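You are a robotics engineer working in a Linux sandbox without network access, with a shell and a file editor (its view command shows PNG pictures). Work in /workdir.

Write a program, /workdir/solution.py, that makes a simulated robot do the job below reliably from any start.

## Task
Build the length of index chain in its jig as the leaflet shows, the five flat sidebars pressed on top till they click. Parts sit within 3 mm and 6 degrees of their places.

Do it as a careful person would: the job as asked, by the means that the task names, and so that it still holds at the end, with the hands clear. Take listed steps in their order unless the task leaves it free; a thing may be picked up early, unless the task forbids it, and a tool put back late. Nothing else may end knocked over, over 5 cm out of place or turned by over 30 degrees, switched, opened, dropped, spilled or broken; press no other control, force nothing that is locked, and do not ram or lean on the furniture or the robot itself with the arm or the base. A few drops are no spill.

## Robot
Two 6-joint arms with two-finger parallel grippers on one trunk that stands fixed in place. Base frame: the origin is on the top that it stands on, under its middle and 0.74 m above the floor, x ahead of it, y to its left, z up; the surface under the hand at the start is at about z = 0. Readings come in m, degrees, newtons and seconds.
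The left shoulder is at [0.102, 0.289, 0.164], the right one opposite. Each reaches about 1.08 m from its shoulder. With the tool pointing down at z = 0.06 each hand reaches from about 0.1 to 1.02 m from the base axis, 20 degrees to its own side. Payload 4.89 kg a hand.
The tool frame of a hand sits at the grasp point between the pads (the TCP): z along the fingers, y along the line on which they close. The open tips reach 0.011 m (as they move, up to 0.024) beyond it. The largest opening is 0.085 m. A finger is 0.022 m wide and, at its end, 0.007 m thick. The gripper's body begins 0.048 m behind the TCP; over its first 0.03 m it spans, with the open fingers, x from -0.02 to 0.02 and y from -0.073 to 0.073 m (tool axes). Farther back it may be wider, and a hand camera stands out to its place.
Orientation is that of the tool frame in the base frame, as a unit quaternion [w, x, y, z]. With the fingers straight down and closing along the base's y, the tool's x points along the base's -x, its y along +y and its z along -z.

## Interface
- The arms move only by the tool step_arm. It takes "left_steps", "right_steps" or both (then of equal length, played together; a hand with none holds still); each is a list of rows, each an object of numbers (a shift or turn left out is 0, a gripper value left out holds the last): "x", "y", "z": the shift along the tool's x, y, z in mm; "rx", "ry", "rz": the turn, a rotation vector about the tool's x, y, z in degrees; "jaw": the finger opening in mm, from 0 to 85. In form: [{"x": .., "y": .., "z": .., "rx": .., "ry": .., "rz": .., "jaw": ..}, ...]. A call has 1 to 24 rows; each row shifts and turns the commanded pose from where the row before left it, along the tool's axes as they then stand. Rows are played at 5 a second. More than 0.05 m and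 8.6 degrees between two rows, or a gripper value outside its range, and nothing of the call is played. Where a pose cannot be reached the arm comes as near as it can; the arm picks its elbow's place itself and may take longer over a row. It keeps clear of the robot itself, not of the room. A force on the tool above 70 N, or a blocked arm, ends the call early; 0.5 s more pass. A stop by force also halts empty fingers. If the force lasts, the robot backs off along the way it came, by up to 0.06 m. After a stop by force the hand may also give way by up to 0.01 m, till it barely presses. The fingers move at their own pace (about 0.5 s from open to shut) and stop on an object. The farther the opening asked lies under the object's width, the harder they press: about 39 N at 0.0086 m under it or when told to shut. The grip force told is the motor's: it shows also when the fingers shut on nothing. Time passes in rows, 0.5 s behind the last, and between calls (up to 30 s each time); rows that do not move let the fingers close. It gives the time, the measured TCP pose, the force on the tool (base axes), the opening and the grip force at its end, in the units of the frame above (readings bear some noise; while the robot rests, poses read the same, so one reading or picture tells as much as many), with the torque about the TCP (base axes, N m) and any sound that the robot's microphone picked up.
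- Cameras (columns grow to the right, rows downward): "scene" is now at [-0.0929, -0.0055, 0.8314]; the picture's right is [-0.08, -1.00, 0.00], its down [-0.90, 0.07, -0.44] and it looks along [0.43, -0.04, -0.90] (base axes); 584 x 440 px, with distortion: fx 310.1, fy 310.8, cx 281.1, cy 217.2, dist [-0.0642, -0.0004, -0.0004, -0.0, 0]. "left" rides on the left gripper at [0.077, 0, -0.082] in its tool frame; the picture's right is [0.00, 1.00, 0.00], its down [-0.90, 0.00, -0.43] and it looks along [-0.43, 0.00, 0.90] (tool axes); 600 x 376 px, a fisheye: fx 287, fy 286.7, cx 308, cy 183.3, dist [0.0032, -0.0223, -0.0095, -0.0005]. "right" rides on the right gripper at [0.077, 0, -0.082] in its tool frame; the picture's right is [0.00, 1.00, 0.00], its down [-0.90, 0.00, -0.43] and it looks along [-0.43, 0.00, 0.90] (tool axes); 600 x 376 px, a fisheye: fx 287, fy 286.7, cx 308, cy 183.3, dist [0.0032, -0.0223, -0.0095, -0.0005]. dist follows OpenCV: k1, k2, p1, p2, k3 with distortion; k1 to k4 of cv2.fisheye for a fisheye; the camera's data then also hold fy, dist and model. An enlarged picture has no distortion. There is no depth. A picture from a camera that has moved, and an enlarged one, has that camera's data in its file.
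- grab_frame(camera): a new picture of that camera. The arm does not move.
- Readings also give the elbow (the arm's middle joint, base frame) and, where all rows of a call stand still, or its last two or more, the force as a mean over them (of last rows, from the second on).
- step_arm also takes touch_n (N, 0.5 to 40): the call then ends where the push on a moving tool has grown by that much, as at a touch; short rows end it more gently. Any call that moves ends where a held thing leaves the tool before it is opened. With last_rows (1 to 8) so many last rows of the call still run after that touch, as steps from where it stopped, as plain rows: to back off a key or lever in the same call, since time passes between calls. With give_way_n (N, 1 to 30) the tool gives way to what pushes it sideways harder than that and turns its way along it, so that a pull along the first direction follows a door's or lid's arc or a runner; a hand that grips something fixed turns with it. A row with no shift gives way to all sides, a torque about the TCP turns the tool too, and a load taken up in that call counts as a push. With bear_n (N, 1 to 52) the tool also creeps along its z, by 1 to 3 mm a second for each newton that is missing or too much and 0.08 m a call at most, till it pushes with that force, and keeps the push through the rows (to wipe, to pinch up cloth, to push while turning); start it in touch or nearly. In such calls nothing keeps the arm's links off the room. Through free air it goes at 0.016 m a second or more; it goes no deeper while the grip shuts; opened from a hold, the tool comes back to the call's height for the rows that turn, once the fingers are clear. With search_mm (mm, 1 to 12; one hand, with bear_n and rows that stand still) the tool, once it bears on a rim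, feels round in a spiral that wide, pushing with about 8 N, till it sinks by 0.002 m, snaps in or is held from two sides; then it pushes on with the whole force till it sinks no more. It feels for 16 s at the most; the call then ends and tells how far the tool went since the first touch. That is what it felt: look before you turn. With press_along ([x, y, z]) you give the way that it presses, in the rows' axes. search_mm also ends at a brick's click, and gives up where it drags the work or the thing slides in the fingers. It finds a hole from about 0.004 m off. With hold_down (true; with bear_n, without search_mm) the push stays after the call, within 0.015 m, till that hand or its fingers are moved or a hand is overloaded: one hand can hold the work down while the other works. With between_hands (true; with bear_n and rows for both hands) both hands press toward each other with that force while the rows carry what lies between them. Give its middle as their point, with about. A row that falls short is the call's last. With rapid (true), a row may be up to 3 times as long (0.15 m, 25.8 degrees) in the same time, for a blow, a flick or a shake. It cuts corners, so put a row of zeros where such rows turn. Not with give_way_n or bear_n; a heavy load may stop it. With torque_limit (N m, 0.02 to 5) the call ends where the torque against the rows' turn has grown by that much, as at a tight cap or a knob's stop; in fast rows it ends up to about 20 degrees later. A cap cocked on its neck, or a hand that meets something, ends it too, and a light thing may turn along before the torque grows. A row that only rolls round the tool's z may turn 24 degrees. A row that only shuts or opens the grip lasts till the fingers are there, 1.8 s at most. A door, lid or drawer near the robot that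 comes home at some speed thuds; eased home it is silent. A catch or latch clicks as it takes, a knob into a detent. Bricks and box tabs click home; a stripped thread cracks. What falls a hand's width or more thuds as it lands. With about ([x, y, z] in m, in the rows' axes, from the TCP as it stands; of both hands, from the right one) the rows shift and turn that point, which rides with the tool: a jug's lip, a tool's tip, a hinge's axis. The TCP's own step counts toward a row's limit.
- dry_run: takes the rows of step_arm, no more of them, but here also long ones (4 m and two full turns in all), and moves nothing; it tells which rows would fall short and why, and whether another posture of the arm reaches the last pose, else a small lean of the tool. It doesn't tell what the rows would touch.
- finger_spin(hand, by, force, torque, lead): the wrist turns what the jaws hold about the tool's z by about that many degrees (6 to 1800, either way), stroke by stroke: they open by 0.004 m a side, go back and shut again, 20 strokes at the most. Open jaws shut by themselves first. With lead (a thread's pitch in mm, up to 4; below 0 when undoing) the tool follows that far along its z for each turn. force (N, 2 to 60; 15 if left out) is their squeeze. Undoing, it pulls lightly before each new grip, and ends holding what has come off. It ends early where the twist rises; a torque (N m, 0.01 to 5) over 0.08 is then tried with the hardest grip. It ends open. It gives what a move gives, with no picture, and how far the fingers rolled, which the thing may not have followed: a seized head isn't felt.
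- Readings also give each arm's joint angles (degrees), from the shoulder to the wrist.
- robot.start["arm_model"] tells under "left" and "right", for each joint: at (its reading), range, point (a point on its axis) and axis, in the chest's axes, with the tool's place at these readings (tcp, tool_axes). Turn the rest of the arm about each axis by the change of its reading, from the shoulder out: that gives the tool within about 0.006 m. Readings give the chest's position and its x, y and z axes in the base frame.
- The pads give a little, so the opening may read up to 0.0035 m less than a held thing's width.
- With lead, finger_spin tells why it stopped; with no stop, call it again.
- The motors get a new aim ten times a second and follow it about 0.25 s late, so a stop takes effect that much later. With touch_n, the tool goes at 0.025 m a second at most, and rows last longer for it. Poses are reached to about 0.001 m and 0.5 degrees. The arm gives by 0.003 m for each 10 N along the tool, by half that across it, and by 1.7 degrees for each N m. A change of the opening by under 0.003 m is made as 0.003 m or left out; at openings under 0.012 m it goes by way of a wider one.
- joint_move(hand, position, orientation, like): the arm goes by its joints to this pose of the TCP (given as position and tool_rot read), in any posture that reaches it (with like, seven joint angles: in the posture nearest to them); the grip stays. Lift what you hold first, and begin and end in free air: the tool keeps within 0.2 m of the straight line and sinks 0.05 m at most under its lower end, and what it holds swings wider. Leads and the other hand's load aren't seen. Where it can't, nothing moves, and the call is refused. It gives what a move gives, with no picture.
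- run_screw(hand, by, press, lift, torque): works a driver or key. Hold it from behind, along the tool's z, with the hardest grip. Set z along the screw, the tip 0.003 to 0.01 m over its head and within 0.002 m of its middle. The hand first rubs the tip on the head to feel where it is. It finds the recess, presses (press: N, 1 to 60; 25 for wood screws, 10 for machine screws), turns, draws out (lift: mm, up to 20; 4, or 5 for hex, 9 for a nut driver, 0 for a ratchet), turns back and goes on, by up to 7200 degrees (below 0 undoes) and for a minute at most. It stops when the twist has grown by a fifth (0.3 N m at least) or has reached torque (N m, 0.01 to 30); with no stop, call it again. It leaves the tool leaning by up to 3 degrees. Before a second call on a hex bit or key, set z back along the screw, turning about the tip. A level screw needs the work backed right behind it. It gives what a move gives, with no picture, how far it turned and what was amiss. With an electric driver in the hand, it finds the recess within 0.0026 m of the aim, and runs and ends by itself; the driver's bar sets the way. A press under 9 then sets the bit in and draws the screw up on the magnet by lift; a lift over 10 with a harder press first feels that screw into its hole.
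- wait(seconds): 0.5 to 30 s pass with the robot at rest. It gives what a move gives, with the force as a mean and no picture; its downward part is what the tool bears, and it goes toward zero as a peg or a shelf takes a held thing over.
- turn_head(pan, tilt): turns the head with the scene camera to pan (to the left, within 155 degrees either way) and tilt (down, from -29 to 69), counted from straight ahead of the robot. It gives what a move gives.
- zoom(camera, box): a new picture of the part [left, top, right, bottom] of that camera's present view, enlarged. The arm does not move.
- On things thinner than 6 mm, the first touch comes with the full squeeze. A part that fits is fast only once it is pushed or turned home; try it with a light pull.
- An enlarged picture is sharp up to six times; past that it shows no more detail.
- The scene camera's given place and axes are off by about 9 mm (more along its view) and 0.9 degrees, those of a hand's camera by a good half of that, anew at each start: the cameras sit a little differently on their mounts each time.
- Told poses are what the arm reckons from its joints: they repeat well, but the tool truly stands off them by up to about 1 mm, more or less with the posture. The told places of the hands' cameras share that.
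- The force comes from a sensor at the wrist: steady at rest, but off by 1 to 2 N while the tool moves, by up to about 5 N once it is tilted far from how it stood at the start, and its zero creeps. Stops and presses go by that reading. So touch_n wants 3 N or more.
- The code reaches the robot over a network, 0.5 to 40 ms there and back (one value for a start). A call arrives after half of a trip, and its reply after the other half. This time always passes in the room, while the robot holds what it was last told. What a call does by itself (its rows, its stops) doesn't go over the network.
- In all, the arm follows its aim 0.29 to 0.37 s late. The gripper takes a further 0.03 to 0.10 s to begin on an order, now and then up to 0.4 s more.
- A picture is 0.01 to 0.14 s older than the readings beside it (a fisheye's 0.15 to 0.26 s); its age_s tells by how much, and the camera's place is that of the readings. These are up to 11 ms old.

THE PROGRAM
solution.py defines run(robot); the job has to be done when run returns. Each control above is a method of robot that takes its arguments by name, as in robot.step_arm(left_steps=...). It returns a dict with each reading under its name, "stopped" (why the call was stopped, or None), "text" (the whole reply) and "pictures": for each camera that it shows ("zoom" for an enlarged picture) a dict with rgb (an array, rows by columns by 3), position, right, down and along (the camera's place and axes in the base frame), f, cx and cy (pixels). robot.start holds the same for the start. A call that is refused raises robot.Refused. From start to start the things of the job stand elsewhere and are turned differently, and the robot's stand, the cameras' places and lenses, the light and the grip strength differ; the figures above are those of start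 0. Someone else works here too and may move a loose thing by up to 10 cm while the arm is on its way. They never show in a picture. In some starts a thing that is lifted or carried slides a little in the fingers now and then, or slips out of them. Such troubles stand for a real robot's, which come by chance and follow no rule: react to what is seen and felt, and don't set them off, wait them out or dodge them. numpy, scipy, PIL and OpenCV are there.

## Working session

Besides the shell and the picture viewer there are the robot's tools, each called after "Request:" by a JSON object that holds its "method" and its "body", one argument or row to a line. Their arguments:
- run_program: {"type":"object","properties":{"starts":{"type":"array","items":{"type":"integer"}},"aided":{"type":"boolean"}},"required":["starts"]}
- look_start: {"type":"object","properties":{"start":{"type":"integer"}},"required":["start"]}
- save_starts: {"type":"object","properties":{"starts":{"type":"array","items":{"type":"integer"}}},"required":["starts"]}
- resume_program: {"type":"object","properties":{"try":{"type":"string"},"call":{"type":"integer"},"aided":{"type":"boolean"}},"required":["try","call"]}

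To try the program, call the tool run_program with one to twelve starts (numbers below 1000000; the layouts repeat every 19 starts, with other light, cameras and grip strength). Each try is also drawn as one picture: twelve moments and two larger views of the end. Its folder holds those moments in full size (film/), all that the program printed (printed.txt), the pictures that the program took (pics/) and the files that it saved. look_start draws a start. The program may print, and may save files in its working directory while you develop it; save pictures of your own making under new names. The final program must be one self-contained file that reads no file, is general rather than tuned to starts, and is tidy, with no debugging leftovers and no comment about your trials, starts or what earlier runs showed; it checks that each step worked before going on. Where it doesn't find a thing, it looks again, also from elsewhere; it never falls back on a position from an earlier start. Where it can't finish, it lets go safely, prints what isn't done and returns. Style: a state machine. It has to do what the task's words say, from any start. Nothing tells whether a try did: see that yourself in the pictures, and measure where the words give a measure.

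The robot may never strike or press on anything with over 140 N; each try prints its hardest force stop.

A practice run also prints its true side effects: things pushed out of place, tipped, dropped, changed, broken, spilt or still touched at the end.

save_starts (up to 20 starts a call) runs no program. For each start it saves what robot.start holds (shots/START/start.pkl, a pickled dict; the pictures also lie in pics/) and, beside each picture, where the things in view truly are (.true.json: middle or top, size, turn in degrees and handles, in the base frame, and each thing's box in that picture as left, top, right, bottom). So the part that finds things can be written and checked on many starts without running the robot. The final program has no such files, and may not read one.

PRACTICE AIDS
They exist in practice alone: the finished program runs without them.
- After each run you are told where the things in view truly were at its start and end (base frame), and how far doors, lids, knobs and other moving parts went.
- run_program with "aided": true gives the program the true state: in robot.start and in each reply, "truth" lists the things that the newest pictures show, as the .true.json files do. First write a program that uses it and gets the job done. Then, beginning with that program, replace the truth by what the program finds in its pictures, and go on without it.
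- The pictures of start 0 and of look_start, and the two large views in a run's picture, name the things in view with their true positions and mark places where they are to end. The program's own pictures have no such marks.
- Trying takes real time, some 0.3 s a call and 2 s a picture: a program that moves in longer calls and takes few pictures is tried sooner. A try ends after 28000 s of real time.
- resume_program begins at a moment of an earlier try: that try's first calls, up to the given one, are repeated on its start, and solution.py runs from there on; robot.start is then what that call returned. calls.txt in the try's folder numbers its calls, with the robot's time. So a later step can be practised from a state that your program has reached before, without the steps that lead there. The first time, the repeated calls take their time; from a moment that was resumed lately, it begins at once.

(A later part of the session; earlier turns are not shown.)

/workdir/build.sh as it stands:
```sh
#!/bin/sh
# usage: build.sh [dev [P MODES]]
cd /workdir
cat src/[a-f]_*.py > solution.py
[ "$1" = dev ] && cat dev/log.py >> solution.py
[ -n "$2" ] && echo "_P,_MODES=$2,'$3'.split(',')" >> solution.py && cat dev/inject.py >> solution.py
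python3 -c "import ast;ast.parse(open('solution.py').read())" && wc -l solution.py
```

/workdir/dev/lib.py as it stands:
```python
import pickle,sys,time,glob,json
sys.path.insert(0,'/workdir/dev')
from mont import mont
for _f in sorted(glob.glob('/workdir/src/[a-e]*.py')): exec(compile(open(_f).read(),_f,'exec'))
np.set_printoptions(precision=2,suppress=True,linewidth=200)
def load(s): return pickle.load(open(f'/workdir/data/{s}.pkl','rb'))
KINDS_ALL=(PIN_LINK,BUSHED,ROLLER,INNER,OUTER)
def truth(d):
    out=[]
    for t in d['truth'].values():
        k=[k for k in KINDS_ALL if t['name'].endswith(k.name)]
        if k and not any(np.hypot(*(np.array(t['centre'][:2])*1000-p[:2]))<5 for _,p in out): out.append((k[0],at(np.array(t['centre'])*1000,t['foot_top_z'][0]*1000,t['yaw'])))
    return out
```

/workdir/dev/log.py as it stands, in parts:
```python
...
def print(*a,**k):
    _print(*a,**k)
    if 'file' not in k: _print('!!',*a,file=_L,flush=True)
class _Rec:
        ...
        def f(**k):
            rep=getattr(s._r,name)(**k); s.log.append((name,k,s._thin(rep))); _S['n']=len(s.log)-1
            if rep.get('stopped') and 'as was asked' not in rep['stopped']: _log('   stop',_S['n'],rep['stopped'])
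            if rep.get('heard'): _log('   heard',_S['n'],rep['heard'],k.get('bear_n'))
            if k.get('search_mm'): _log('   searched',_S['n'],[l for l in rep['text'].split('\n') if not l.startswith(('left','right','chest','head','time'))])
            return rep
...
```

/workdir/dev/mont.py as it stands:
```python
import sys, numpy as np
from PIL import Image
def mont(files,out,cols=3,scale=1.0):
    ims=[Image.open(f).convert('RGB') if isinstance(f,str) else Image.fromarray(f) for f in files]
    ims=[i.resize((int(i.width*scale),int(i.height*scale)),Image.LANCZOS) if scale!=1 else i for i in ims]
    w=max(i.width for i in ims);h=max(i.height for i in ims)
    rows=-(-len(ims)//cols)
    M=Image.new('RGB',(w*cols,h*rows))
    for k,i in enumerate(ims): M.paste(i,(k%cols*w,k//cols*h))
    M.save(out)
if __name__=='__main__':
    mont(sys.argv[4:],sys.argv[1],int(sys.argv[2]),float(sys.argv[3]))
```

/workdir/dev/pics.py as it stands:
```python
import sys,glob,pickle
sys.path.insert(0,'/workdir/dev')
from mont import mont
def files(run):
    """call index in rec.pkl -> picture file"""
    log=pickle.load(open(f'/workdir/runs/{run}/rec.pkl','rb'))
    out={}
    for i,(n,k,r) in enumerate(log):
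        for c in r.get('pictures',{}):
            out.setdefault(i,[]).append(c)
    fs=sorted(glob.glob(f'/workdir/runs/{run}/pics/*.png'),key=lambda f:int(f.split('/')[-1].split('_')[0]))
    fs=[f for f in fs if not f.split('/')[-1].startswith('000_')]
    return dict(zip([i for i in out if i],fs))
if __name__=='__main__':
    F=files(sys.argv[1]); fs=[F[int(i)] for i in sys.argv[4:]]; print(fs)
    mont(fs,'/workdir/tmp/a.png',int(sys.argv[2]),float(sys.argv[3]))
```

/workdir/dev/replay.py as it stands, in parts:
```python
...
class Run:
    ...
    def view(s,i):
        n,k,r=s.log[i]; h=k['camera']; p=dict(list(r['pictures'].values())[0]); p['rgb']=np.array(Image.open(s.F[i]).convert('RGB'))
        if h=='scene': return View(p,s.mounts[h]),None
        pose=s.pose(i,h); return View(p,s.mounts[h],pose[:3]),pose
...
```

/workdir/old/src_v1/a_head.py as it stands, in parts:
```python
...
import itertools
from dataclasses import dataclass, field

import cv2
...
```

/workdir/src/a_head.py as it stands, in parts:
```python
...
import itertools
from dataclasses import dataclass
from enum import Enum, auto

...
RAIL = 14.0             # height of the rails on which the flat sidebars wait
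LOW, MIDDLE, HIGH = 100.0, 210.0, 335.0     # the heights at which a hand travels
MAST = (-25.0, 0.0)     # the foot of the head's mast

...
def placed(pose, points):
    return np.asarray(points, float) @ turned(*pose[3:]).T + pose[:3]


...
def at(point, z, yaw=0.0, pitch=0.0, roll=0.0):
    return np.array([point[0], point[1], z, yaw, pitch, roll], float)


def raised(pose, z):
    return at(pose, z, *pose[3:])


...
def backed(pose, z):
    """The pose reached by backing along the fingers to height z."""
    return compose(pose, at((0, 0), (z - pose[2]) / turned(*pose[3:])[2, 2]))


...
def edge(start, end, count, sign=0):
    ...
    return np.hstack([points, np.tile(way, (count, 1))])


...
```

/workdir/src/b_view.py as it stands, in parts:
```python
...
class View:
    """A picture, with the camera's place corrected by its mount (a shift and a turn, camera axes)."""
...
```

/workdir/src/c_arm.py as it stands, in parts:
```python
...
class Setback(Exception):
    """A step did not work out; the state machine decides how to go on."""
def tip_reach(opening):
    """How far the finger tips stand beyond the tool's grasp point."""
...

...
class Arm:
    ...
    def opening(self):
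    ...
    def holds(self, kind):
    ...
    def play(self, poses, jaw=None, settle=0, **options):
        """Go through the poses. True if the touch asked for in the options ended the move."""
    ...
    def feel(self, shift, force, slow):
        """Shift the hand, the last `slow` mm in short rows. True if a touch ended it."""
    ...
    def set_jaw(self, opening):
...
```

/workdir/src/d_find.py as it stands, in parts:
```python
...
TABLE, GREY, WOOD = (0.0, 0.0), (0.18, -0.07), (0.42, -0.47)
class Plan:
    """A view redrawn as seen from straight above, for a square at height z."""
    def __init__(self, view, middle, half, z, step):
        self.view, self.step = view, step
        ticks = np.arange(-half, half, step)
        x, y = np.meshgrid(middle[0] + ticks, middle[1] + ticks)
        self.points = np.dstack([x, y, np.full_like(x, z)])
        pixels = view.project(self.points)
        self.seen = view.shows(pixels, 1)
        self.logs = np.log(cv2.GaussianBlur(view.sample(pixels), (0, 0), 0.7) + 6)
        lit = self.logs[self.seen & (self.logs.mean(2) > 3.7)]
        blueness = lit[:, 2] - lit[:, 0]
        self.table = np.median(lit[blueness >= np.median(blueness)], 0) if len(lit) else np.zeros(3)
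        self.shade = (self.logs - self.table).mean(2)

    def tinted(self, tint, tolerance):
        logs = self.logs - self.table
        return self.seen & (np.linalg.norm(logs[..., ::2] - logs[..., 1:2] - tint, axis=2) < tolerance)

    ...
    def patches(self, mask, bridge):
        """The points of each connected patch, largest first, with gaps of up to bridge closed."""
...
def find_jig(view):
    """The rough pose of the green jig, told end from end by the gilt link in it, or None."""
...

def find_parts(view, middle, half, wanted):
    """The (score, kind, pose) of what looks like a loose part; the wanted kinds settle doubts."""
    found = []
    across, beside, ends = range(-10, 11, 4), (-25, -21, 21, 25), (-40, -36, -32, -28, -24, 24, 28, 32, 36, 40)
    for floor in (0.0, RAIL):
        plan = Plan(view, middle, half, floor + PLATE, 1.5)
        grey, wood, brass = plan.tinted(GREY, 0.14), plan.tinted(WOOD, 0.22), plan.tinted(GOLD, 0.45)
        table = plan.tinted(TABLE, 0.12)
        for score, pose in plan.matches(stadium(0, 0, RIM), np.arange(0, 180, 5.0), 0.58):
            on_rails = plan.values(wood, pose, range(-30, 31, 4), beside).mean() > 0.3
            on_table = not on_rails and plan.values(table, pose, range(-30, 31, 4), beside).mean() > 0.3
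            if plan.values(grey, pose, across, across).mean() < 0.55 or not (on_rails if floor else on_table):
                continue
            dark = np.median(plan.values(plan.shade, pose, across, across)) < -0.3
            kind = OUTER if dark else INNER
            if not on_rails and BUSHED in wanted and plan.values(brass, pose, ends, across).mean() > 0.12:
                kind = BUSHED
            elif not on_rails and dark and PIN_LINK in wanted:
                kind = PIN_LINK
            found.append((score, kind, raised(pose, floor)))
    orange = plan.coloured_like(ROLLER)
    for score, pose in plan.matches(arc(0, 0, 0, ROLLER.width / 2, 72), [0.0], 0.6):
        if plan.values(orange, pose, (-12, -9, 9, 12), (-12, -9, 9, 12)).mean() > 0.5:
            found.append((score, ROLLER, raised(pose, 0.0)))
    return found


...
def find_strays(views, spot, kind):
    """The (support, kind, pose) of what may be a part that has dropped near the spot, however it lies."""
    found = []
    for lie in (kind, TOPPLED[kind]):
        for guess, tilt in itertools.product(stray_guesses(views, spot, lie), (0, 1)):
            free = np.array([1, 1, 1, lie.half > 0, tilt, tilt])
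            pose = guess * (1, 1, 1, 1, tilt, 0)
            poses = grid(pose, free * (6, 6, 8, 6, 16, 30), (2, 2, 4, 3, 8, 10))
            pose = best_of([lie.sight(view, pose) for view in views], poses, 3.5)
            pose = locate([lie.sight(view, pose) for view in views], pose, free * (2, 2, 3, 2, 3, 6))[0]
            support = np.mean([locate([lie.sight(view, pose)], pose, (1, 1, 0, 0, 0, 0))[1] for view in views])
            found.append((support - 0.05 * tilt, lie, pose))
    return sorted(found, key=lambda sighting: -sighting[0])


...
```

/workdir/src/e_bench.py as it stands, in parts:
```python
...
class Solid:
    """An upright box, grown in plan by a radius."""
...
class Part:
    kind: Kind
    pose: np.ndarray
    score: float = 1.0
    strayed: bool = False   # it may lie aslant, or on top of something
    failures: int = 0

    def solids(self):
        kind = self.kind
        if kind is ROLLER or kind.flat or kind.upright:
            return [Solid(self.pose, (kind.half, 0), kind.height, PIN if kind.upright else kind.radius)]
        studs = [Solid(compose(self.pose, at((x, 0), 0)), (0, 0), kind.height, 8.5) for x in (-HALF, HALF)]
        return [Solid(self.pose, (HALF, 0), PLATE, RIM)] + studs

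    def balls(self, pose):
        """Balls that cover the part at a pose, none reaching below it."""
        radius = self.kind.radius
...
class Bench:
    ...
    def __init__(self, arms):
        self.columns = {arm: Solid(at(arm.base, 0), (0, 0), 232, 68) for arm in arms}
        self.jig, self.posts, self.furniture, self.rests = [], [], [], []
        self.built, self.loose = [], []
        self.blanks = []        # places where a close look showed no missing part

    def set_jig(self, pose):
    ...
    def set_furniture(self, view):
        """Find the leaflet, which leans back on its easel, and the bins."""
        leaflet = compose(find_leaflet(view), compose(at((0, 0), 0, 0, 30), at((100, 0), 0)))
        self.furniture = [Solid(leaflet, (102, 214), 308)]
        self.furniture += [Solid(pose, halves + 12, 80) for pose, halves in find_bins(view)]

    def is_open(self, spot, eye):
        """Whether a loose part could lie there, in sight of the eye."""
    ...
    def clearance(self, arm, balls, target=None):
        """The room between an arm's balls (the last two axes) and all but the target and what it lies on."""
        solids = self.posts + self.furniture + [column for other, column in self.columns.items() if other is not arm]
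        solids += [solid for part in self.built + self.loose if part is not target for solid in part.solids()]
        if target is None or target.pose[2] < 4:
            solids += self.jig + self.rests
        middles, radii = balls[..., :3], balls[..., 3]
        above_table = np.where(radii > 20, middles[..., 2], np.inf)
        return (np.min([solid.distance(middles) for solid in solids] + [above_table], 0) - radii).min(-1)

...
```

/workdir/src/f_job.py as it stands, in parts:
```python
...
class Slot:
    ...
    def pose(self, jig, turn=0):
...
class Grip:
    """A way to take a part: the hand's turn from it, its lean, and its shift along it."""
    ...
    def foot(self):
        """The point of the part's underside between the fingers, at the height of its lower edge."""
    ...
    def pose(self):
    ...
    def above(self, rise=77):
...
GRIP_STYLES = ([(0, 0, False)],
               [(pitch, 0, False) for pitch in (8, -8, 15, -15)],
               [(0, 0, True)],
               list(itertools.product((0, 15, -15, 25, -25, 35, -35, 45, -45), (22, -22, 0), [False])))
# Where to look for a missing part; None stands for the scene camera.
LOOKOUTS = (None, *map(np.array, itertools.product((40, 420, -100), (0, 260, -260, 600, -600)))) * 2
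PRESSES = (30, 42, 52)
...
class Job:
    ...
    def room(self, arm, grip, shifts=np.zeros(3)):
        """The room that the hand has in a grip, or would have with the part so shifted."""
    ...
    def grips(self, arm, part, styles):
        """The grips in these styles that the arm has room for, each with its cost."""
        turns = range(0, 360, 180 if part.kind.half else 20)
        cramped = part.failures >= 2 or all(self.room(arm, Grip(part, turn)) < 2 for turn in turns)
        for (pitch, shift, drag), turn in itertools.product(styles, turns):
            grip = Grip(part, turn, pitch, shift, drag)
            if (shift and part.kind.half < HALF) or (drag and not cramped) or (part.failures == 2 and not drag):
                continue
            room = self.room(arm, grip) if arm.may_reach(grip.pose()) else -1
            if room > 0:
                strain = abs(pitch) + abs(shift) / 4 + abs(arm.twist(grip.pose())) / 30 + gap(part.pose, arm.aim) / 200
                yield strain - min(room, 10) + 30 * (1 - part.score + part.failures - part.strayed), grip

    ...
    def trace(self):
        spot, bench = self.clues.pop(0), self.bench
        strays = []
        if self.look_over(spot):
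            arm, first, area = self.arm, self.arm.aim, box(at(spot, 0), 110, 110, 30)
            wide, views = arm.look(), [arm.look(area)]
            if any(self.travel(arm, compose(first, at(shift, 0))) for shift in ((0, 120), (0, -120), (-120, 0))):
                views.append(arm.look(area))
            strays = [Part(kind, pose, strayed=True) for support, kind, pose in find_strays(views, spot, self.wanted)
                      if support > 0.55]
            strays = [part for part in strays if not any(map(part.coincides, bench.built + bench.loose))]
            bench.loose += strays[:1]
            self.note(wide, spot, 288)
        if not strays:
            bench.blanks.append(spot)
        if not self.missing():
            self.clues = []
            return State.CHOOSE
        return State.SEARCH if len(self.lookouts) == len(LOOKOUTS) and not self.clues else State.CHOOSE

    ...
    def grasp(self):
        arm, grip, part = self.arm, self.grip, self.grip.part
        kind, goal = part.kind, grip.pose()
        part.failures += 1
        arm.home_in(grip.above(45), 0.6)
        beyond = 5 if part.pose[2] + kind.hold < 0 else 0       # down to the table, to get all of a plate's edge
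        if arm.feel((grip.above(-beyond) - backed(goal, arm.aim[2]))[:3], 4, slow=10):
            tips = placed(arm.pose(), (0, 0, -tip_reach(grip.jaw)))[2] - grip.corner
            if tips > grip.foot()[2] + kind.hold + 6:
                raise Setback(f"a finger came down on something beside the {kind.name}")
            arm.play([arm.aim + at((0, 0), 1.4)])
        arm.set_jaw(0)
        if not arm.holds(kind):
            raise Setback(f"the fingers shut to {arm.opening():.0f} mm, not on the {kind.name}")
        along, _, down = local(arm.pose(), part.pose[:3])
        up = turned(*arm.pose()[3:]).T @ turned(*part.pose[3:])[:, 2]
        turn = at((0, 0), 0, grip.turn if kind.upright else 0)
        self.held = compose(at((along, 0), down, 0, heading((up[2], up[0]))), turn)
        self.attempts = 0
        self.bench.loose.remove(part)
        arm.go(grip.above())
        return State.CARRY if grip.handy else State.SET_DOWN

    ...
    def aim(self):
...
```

```bash
cd /workdir && ls && ls runs 2>/dev/null | tail -30; cat dev/replay.py dev/drops.py dev/log.py dev/inject.py
```

```text
build.sh
data
dev
old
pics
runs
shots
solution.py
src
start0
tmp
017_start0
017_start2
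018_start20
018_start27
018_start30
018_start31
018_start33
018_start34
018_start35
018_start37
019_start22
019_start23
019_start27
019_start37
020_start1
020_start11
020_start13
020_start15
020_start3
020_start5
020_start7
020_start9
021_start10
021_start14
021_start2
021_start22
021_start23
021_start27
021_start37
021_start6
# helpers to rebuild Views from a run's record
exec(open('/workdir/dev/lib.py').read())
import re
from pics import files
from PIL import Image
class Run:
    def __init__(s,name):
        s.name=name; s.log=pickle.load(open(f'/workdir/runs/{name}/rec.pkl','rb')); s.F=files(name)
        s.text=open(f'/workdir/runs/{name}/log.txt').read().split('\n')
        cal=[l for l in s.text if l.startswith('   cal ')]
        st=s.log[0][2]; s.mounts={}
        ok=[l for l in cal if not l.startswith('   cal 1') and float(l.split()[-1])>0.7]
        for h,l in zip(('right','left'),ok):
            d=np.array(re.search(r'\[(.*?)\]',l).group(1).split(),float)
            p=st['pictures'][h]; told=Rotation.from_matrix(np.column_stack([p[k] for k in ('right','down','along')])).as_matrix()
            s.mounts[h]=np.append(told.T@(np.array(p['position'])-st[h+'_position'])*1000,np.zeros(3))+d
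        s.mounts['scene']=np.array(re.search(r'\[(.*?)\]',[l for l in cal if l.startswith('   cal 1')][0]).group(1).split(),float)
    def pose(s,i,h):
        while h+'_position' not in s.log[i][2]: i-=1
        r=s.log[i][2]
        return pose_of(np.array(r[h+'_position'])*1000,Rotation.from_quat(np.roll(r[h+'_tool_rot'],-1)).as_matrix()*[-1,1,-1])
    def view(s,i):
        n,k,r=s.log[i]; h=k['camera']; p=dict(list(r['pictures'].values())[0]); p['rgb']=np.array(Image.open(s.F[i]).convert('RGB'))
        if h=='scene': return View(p,s.mounts[h]),None
        pose=s.pose(i,h); return View(p,s.mounts[h],pose[:3]),pose
    def fits(s,state=None,kind=None):
        out=[];st=None
        for l in s.text:
            m=re.match(r'([A-Z_]+) call',l)
            if m: st=m.group(1)
            m=re.match(r'   fit (\d+) ([a-z ]+) \[(.*?)\] d \[(.*?)\] rim/marks (\S+) (\S+)',l)
            if m and state in (None,st) and kind in (None,m.group(2)):
                p=np.array(m.group(3).split(),float); out.append((int(m.group(1)),p,p-np.array(m.group(4).split(),float)))
        return out
def overlay(view,outlines,gain=1.0,scale=1.0):
    im=np.clip(view.image*gain,0,255).astype(np.uint8); im=cv2.resize(im,None,fx=scale,fy=scale,interpolation=cv2.INTER_CUBIC)
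    for o,c in zip(outlines,((255,0,0),(0,255,0),(255,255,0),(0,255,255),(255,0,255))*9):
        for p in view.project(o[:,:3]):
            if np.abs(p).max()<5000: cv2.circle(im,tuple(np.round((p+0.5)*scale-0.5).astype(int).tolist()),1,c,-1)
    return im
def sheet(ims,cols,path='/workdir/tmp/a.png'):
    h=max(i.shape[0] for i in ims); w=max(i.shape[1] for i in ims); rows=-(-len(ims)//cols)
    S=np.zeros((rows*h,cols*w,3),np.uint8)
    for k,i in enumerate(ims): S[k//cols*h:k//cols*h+i.shape[0],k%cols*w:k%cols*w+i.shape[1]]=i
    Image.fromarray(S).save(path)
import sys,re,pickle,numpy as np
np.set_printoptions(precision=0,suppress=True,linewidth=200)
run=sys.argv[1]; lim=int(sys.argv[2]) if len(sys.argv)>2 else 12
L=open(f'/workdir/runs/{run}/log.txt').read().split('\n')
on=0
for l in L:
    if 'INJECT' in l or 'left the tool' in l and l.startswith('!!') or l.startswith('DRAG') and not on: on=lim; print('--')
    if l.startswith('VERIFY') and on: on=0; print('   -> placed')
    if on and (l.startswith(('   INJECT','   strays','!!','DRAG','   dragged','SET_DOWN','   clues [[')) or l.startswith('   grip') and ('True' in l or 'topp' in l or 'upt' in l)) and 'on purpose' not in l:
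        l=re.sub(r'(\d)\.\d+',lambda m:m.group(0) if m.group(1)=='0' and 'strays' in l else m.group(1),l); l=re.sub(r' +',' ',l)
        print(l[:210]); on-=1


# ---- development wrapper: logs states and fits, records calls
import pickle as _pickle, time as _time
np.set_printoptions(precision=2, suppress=True, linewidth=200)
_L=open('log.txt','w'); _S={}
def _log(*a): print(*a,file=_L,flush=True)
_print=print
def print(*a,**k):
    _print(*a,**k)
    if 'file' not in k: _print('!!',*a,file=_L,flush=True)
class _Rec:
    def __init__(s,robot): s._r=robot; s.start=robot.start; s.Refused=robot.Refused; s.log=[('start',{},s._thin(robot.start))]
    def _thin(s,rep):
        rep=dict(rep)
        if 'pictures' in rep: rep['pictures']={c:{k:v for k,v in p.items() if k!='rgb'} for c,p in rep['pictures'].items()}
        return rep
    def __getattr__(s,name):
        def f(**k):
            rep=getattr(s._r,name)(**k); s.log.append((name,k,s._thin(rep))); _S['n']=len(s.log)-1
            if rep.get('stopped') and 'as was asked' not in rep['stopped']: _log('   stop',_S['n'],rep['stopped'])
            if rep.get('heard'): _log('   heard',_S['n'],rep['heard'],k.get('bear_n'))
            if k.get('search_mm'): _log('   searched',_S['n'],[l for l in rep['text'].split('\n') if not l.startswith(('left','right','chest','head','time'))])
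            return rep
        return f
def _wrap_state(name):
    f=getattr(Job,name)
    def g(self):
        _S['job']=self; _S['state']=name
        _log(f"{name.upper()} call {_S.get('n',0)} t={self.link.readings['time_s']} {self.arm.name}")
        r=f(self)
        if name=='choose' and r is State.INSPECT: g_=self.grip; _log('   grip',self.arm.name,g_.part.kind.name,g_.part.pose,g_.turn,g_.pitch,g_.shift,g_.drag,'room',round(float(self.room(self.arm,g_)),1))
        if name=='search': _log('   clues',[c[:2].round().tolist() for c in self.clues])
        if name=='drag': _log('   dragged to',self.grip.part.pose)
        if name=='calibrate': _log('   jigs',[a.jig for a in self.arms],'scene',self.scene_mount)
        if name=='grasp': _log('   held guess',self.held,self.arm.opening(),self.arm.reading('grasp_force'))
        if name=='aim': _log('   target',self.slot.joints,compose(inverse(self.slot.pose(self.arm.jig)),self.target))
        return r
    setattr(Job,name,g)
for _s in State:
    if _s is not State.END: _wrap_state(_s.name.lower())
_scan=Job.scan_bench
def _scan2(self,*a,**k):
    r=_scan(self,*a,**k); _log('   parts',[(p.kind.name[:5],*p.pose[[0,1,3]].round().astype(int).tolist(),round(float(p.score),2)) for p in self.bench.loose]); return r
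Job.scan_bench=_scan2
_lo=locate
def locate(sights,guess,spans):
    p,s=_lo(sights,guess,spans)
    if _S['state']=='trace': pass
    elif _S['state']=='aim' and spans[2]==0: _log('   stud',compose(inverse(guess),p)[:2],round(float(s),2))
    else: _log('   fit',_S['n'],_S['job'].grip.part.kind.name,p,'d',p-guess,'rim/marks',round(float(s),2),0)
    return p,s
_fs=find_strays
def find_strays(view,spot,kind,*a):
    t=_time.time(); r=_fs(view,spot,kind,*a)
    _log('   strays',_S['n'],kind.name,spot[:2],round(_time.time()-t),'s',[(round(float(s),2),k.name[:7],p.round().astype(int).tolist()) for s,k,p in r[:4]]); return r
_cal=calibrate
def calibrate(views,roughs,mount,*a):
    r=_cal(views,roughs,mount,*a); _log('   cal',len(views),r[0]-mount,r[1],round(float(r[2]),2)); return r
_feel=Arm.feel
def _feel2(self,shift,force,slow):
    z=self.aim[2]; r=_feel(self,shift,force,slow); j=_S['job']
    _log('   feel',_S['n'],r,'z',round(float(self.pose()[2]),1),'left',round(float(self.pose()[2]-z-shift[2]),1),self.reading('ft_force'),'' if j.held is None else compose(self.pose(),j.held)); return r
Arm.feel=_feel2
_run=run
def run(robot):
    r=_Rec(robot); t=_time.time()
    try: _run(r)
    finally:
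        _pickle.dump(r.log,open('rec.pkl','wb')); _log('END',len(r.log),'calls',round(_time.time()-t),'s real')

# ---- development: open the fingers at a random moment of a carry, to exercise the recovery
_step=Arm.step
def _step2(self,rows,**options):
    job=_S['job']
    if 'rng' not in _S: _S['rng']=np.random.default_rng(int(abs(self.link.robot.start['pictures']['scene']['position'][0])*1e5)+len(_MODES)); _S['done']=set()
    rng=_S['rng']; n=len(job.todo); moving=[i for i,r in enumerate(rows) if abs(r.get('x',0))+abs(r.get('y',0))+abs(r.get('z',0))>1]
    weight={'grasp':0.45,'carry':0.45,'insert':0.08}.get(_S['state'],0)
    if job.held is None or n in _S['done'] or not moving or 'bear_n' in options or _S['state'] not in _MODES or rng.random()>_P*weight: return _step(self,rows,**options)
    _S['done'].add(n); k=moving[int(rng.integers(0,len(moving)))]; rows=[dict(r) for r in rows[:k+6]]; rows[k]['jaw']=job.grip.part.kind.width+14
    _log('   INJECT',_S['state'],k,len(moving),job.grip.part.kind.name)
    _step(self,rows,**options); return 'dropped on purpose'
Arm.step=_step2
```

View /workdir/start0/pics/000_right.png

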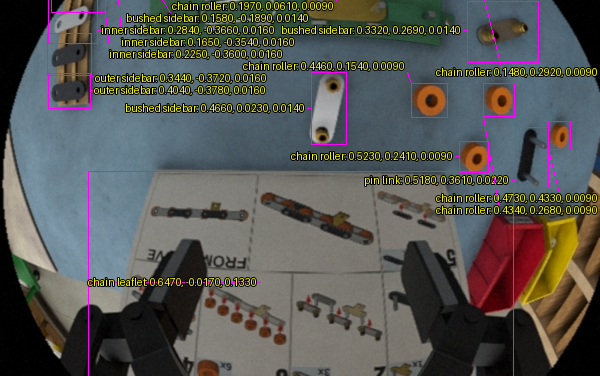

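```bash
cd /workdir && mkdir -p old/v3 && cp src/* old/v3/ && python3 - <<'EOF'
import re
def sub(path, old, new):
    s=open(path).read()
    assert s.count(old)==1,(path,old,s.count(old))
    open(path,'w').write(s.replace(old,new))
A,B,C,D,E,F=[f'src/{n}' for n in ('a_head.py','b_view.py','c_arm.py','d_find.py','e_bench.py','f_job.py')]
sub(A,'from dataclasses import dataclass\n','from dataclasses import dataclass, field\n')
sub(A,'MAST = (-25.0, 0.0)     # the foot of the head\'s mast','MAST = (-10.0, 0.0)     # where the head\'s mast stands')
# 1 fingers
sub(D,'''        self.shade = (self.logs - self.table).mean(2)
''','''        self.shade = (self.logs - self.table).mean(2)
        if view.lens == "fisheye":      # a hand's camera has the dark fingers in its lower corners
            right, down = np.moveaxis(pixels - view.centre, -1, 0)
            self.seen &= (down < 20) | (np.abs(right) < 35) | (self.shade > -0.3)
''')
# 3 strays
sub(D,'''            found.append((support - 0.05 * tilt, lie, pose))
''','''            if pose[2] > -4:
                found.append((support - 0.05 * tilt - 0.1 * (lie is not kind and kind.flat), lie, pose))
''')
sub(F,'''                      if support > 0.55]
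''','''                      if support > 0.55 and bench.is_open(pose, wide.place)]
''')
# 4 far edge, mast
sub(D,'''def find_parts(view''','''def find_far_edge(view):
    """How far ahead the table top ends."""
    plan = Plan(view, (500, 0), 800, 0, 4)
    return max(patch[:, 0].max() for patch in plan.patches(plan.tinted(TABLE, 0.1), 12)[:1])


def find_parts(view''')
sub(E,'''        """Find the leaflet, which leans back on its easel, and the bins."""
''','''        """Find the leaflet, which leans back on its easel, the bins, and the posts along the far edge."""
''')
sub(E,'''        self.furniture = [Solid(leaflet, (102, 214), 308)]
''','''        self.furniture = [Solid(leaflet, (102, 214), 308), Solid(at((find_far_edge(view), 0), 0), (40, 1500), 1000)]
''')
sub(E,'''        self.jig, self.posts''','''        self.mast = Solid(at(MAST, 0), (0, 0), 1000, 15)
        self.jig, self.posts''')
sub(E,'''        solids = self.posts + self.furniture + [column for other, column in self.columns.items() if other is not arm]
        solids += [solid for part in self.built + self.loose if part is not target for solid in part.solids()]
''','''        solids = [self.mast, *self.posts, *self.furniture, *(target.snags if target else ())]
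        solids += [column for other, column in self.columns.items() if other is not arm]
        solids += [solid for part in self.built + self.loose if part is not target for solid in part.solids()]
''')
sub(F,'itertools.product((40, 420, -100)','itertools.product((120, 420, -100)')
# 2 snags
sub(E,'''    failures: int = 0

''','''    failures: int = 0
    snags: list = field(default_factory=list)       # the places at which the fingers failed to take it

''')
sub(F,'''        cramped = part.failures >= 2 or all(self.room(arm, Grip(part, turn)) < 2 for turn in turns)
''','''        on_table = part.pose[2] < 4 and np.abs(part.pose[4:]).max() < 5
        may_drag = part.failures >= 3 or (on_table and all(self.room(arm, Grip(part, turn)) < 2 for turn in turns))
''')
sub(F,'''(drag and not cramped) or (part.failures == 2 and not drag):''','''(drag and not may_drag):''')
sub(F,'''        if arm.feel((grip.above(-beyond) - backed(goal, arm.aim[2]))[:3], 4, slow=10):
            tips = placed(arm.pose(), (0, 0, -tip_reach(grip.jaw)))[2] - grip.corner
            if tips > grip.foot()[2] + kind.hold + 6:
                raise Setback(f"a finger came down on something beside the {kind.name}")
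            arm.play([arm.aim + at((0, 0), 1.4)])
        arm.set_jaw(0)
        if not arm.holds(kind):
            raise Setback(f"the fingers shut to {arm.opening():.0f} mm, not on the {kind.name}")
''','''        touched = arm.feel((grip.above(-beyond) - backed(goal, arm.aim[2]))[:3], 4, slow=10)
        tips = placed(arm.pose(), [(0, side * (grip.jaw / 2 + 4), -tip_reach(grip.jaw)) for side in (-1, 1)])
        part.snags += [Solid(at(tip, 0, grip.yaw), (6, 0), tip[2] + 3, 1) for tip in tips]
        if touched:
            if tips[:, 2].mean() - grip.corner > grip.foot()[2] + kind.hold + 6:
                raise Setback(f"a finger came down on something beside the {kind.name}")
            arm.play([arm.aim + at((0, 0), 1.4)])
        arm.set_jaw(0)
        if not arm.holds(kind):
            raise Setback(f"the fingers shut to {arm.opening():.0f} mm, not on the {kind.name}")
''')
EOF
cat dev/lib.py tmp/t11.py; ls shots | head -30; ls data
```

```text
import pickle,sys,time,glob,json
sys.path.insert(0,'/workdir/dev')
from mont import mont
for _f in sorted(glob.glob('/workdir/src/[a-e]*.py')): exec(compile(open(_f).read(),_f,'exec'))
np.set_printoptions(precision=2,suppress=True,linewidth=200)
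def load(s): return pickle.load(open(f'/workdir/data/{s}.pkl','rb'))
KINDS_ALL=(PIN_LINK,BUSHED,ROLLER,INNER,OUTER)
def truth(d):
    out=[]
    for t in d['truth'].values():
        k=[k for k in KINDS_ALL if t['name'].endswith(k.name)]
        if k and not any(np.hypot(*(np.array(t['centre'][:2])*1000-p[:2]))<5 for _,p in out): out.append((k[0],at(np.array(t['centre'])*1000,t['foot_top_z'][0]*1000,t['yaw'])))
    return out
exec(open('/workdir/dev/lib.py').read())
M=pickle.load(open('data/mounts.pkl','rb'))
for s in range(19):
    d=load(s); T=truth(d); t0=time.time()
    pic=[p for n,p,_,_ in d['pics'] if n=='scene'][0]
    true=View(pic,M[s]); jt=find_jig(true); wide=View(pic,np.zeros(6)); rough=find_jig(wide)
    tile=[(p,xy) for n,p,xy,_ in d['pics'] if n=='tile']
    jp=max(tile,key=lambda t:View(t[0],M[s]).shows(View(t[0],M[s]).project(moved(jt,JIG_MARKS)[:,:3])).sum())[0]
    v=View(jp,M[s]); jt=adjust(best_of([(v,JIG_MARKS)],grid(jt,(6,6,0,1,0,0),(1,1,1,.5,1,1)),1.5),(3,3,.01,1,.01,.01),lambda p:[(v,moved(p,JIG_MARKS))],(3,2.5))
    m,_,sup=calibrate([View(jp,np.zeros(6))],rough,np.zeros(6),9,jt,0.01)
    b=Bench([type("A",(),{"base":(60,y)})() for y in (420,-420)]); b.set_jig(jt); wide.remount(m); b.set_furniture(wide)
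    b.note([f for p,xy in tile for f in find_parts(View(p,m),xy,288,KINDS_ALL)],wide.place)
    errs=[];bad=[]
    for k,q in T:
        c=[p for p in b.loose if gap(p.pose,q)<25]
        if not c: bad.append(('MISS',k.name,q[:2].round().tolist()))
        elif c[0].kind is not k: bad.append(('KIND',k.name,c[0].kind.name))
        else: errs.append(gap(c[0].pose,q))
    bad+=[('EXTRA',p.kind.name,p.pose[:2].round().tolist(),round(float(p.score),2)) for p in b.loose if min(gap(p.pose,q) for k,q in T)>25]
    print(s,'sup',round(sup,2),'err',round(max(errs),1),bad,round(time.time()-t0,1),flush=True)
0
1
10
11
12
13
14
15
16
17
18
2
3
4
5
6
7
8
9
0.pkl
1.pkl
10.pkl
11.pkl
12.pkl
13.pkl
14.pkl
15.pkl
16.pkl
17.pkl
18.pkl
2.pkl
3.pkl
4.pkl
5.pkl
6.pkl
7.pkl
8.pkl
9.pkl
mounts.pkl
```

```bash
cd /workdir && cat > tmp/t20.py <<'EOF'
exec(open('/workdir/dev/lib.py').read())
exec(open('/workdir/src/f_job.py').read())
M=pickle.load(open('data/mounts.pkl','rb'))
for s in range(19):
    d=load(s); T=truth(d)
    st=pickle.load(open(f'shots/{s}/start.pkl','rb'))
    job=Job(type('R',(),{'start':st})()); b=job.bench
    pic=[p for n,p,_,_ in d['pics'] if n=='scene'][0]
    wide=View(pic,M[s]); jt=find_jig(wide); b.set_jig(jt); b.set_furniture(wide)
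    b.loose=[Part(k,raised(q,RAIL if q[2]>8 else 0)) for k,q in T]
    out=[]
    for p in b.loose:
        def best():
            return [round(max([-9]+[float(job.room(a,g)) for c,g in job.grips(a,p,GRIP_STYLES[0])])) for a in job.arms]
        new=best(); m,f=b.mast,b.furniture
        b.mast=Solid(at((-3000,0),0),(0,0),1); b.furniture=f[:1]+f[2:]
        old=best(); b.mast,b.furniture=m,f
        if (new!=old and min(new)<10) or max(new)<2: out.append((p.kind.name[:5],p.pose[:2].round().tolist(),old,new))
    print(s,round(b.furniture[1].pose[0]),out,flush=True)
EOF
python3 tmp/t20.py
```

```text
0 852 [('inner', [165.0, -354.0], [-9, -9], [-9, -9])]
1 856 []
2 804 []
3 804 [('rolle', [-2.0, 126.0], [64, 64], [-9, 49])]
4 804 []
5 856 [('rolle', [94.0, 120.0], [64, 64], [0, 64])]
6 852 []
7 852 []
8 852 [('rolle', [36.0, 135.0], [64, 64], [-9, 64]), ('bushe', [403.0, -162.0], [-9, -9], [-9, -9])]
9 856 []
10 852 []
11 852 [('bushe', [109.0, -77.0], [43, 43], [43, 7]), ('inner', [226.0, -520.0], [-9, -9], [-9, -9])]
12 852 [('pin l', [88.0, 58.0], [64, 64], [-9, 37]), ('rolle', [169.0, 370.0], [-9, -9], [-9, -9])]
13 804 []
14 856 []
15 856 []
16 804 [('rolle', [88.0, 72.0], [64, 64], [-9, 45])]
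17 804 [('rolle', [92.0, 142.0], [57, 57], [9, 57])]
18 756 []
```

```bash
cd /workdir && ./build.sh dev 0.45 grasp,carry,insert
```

```text
1648 solution.py
```

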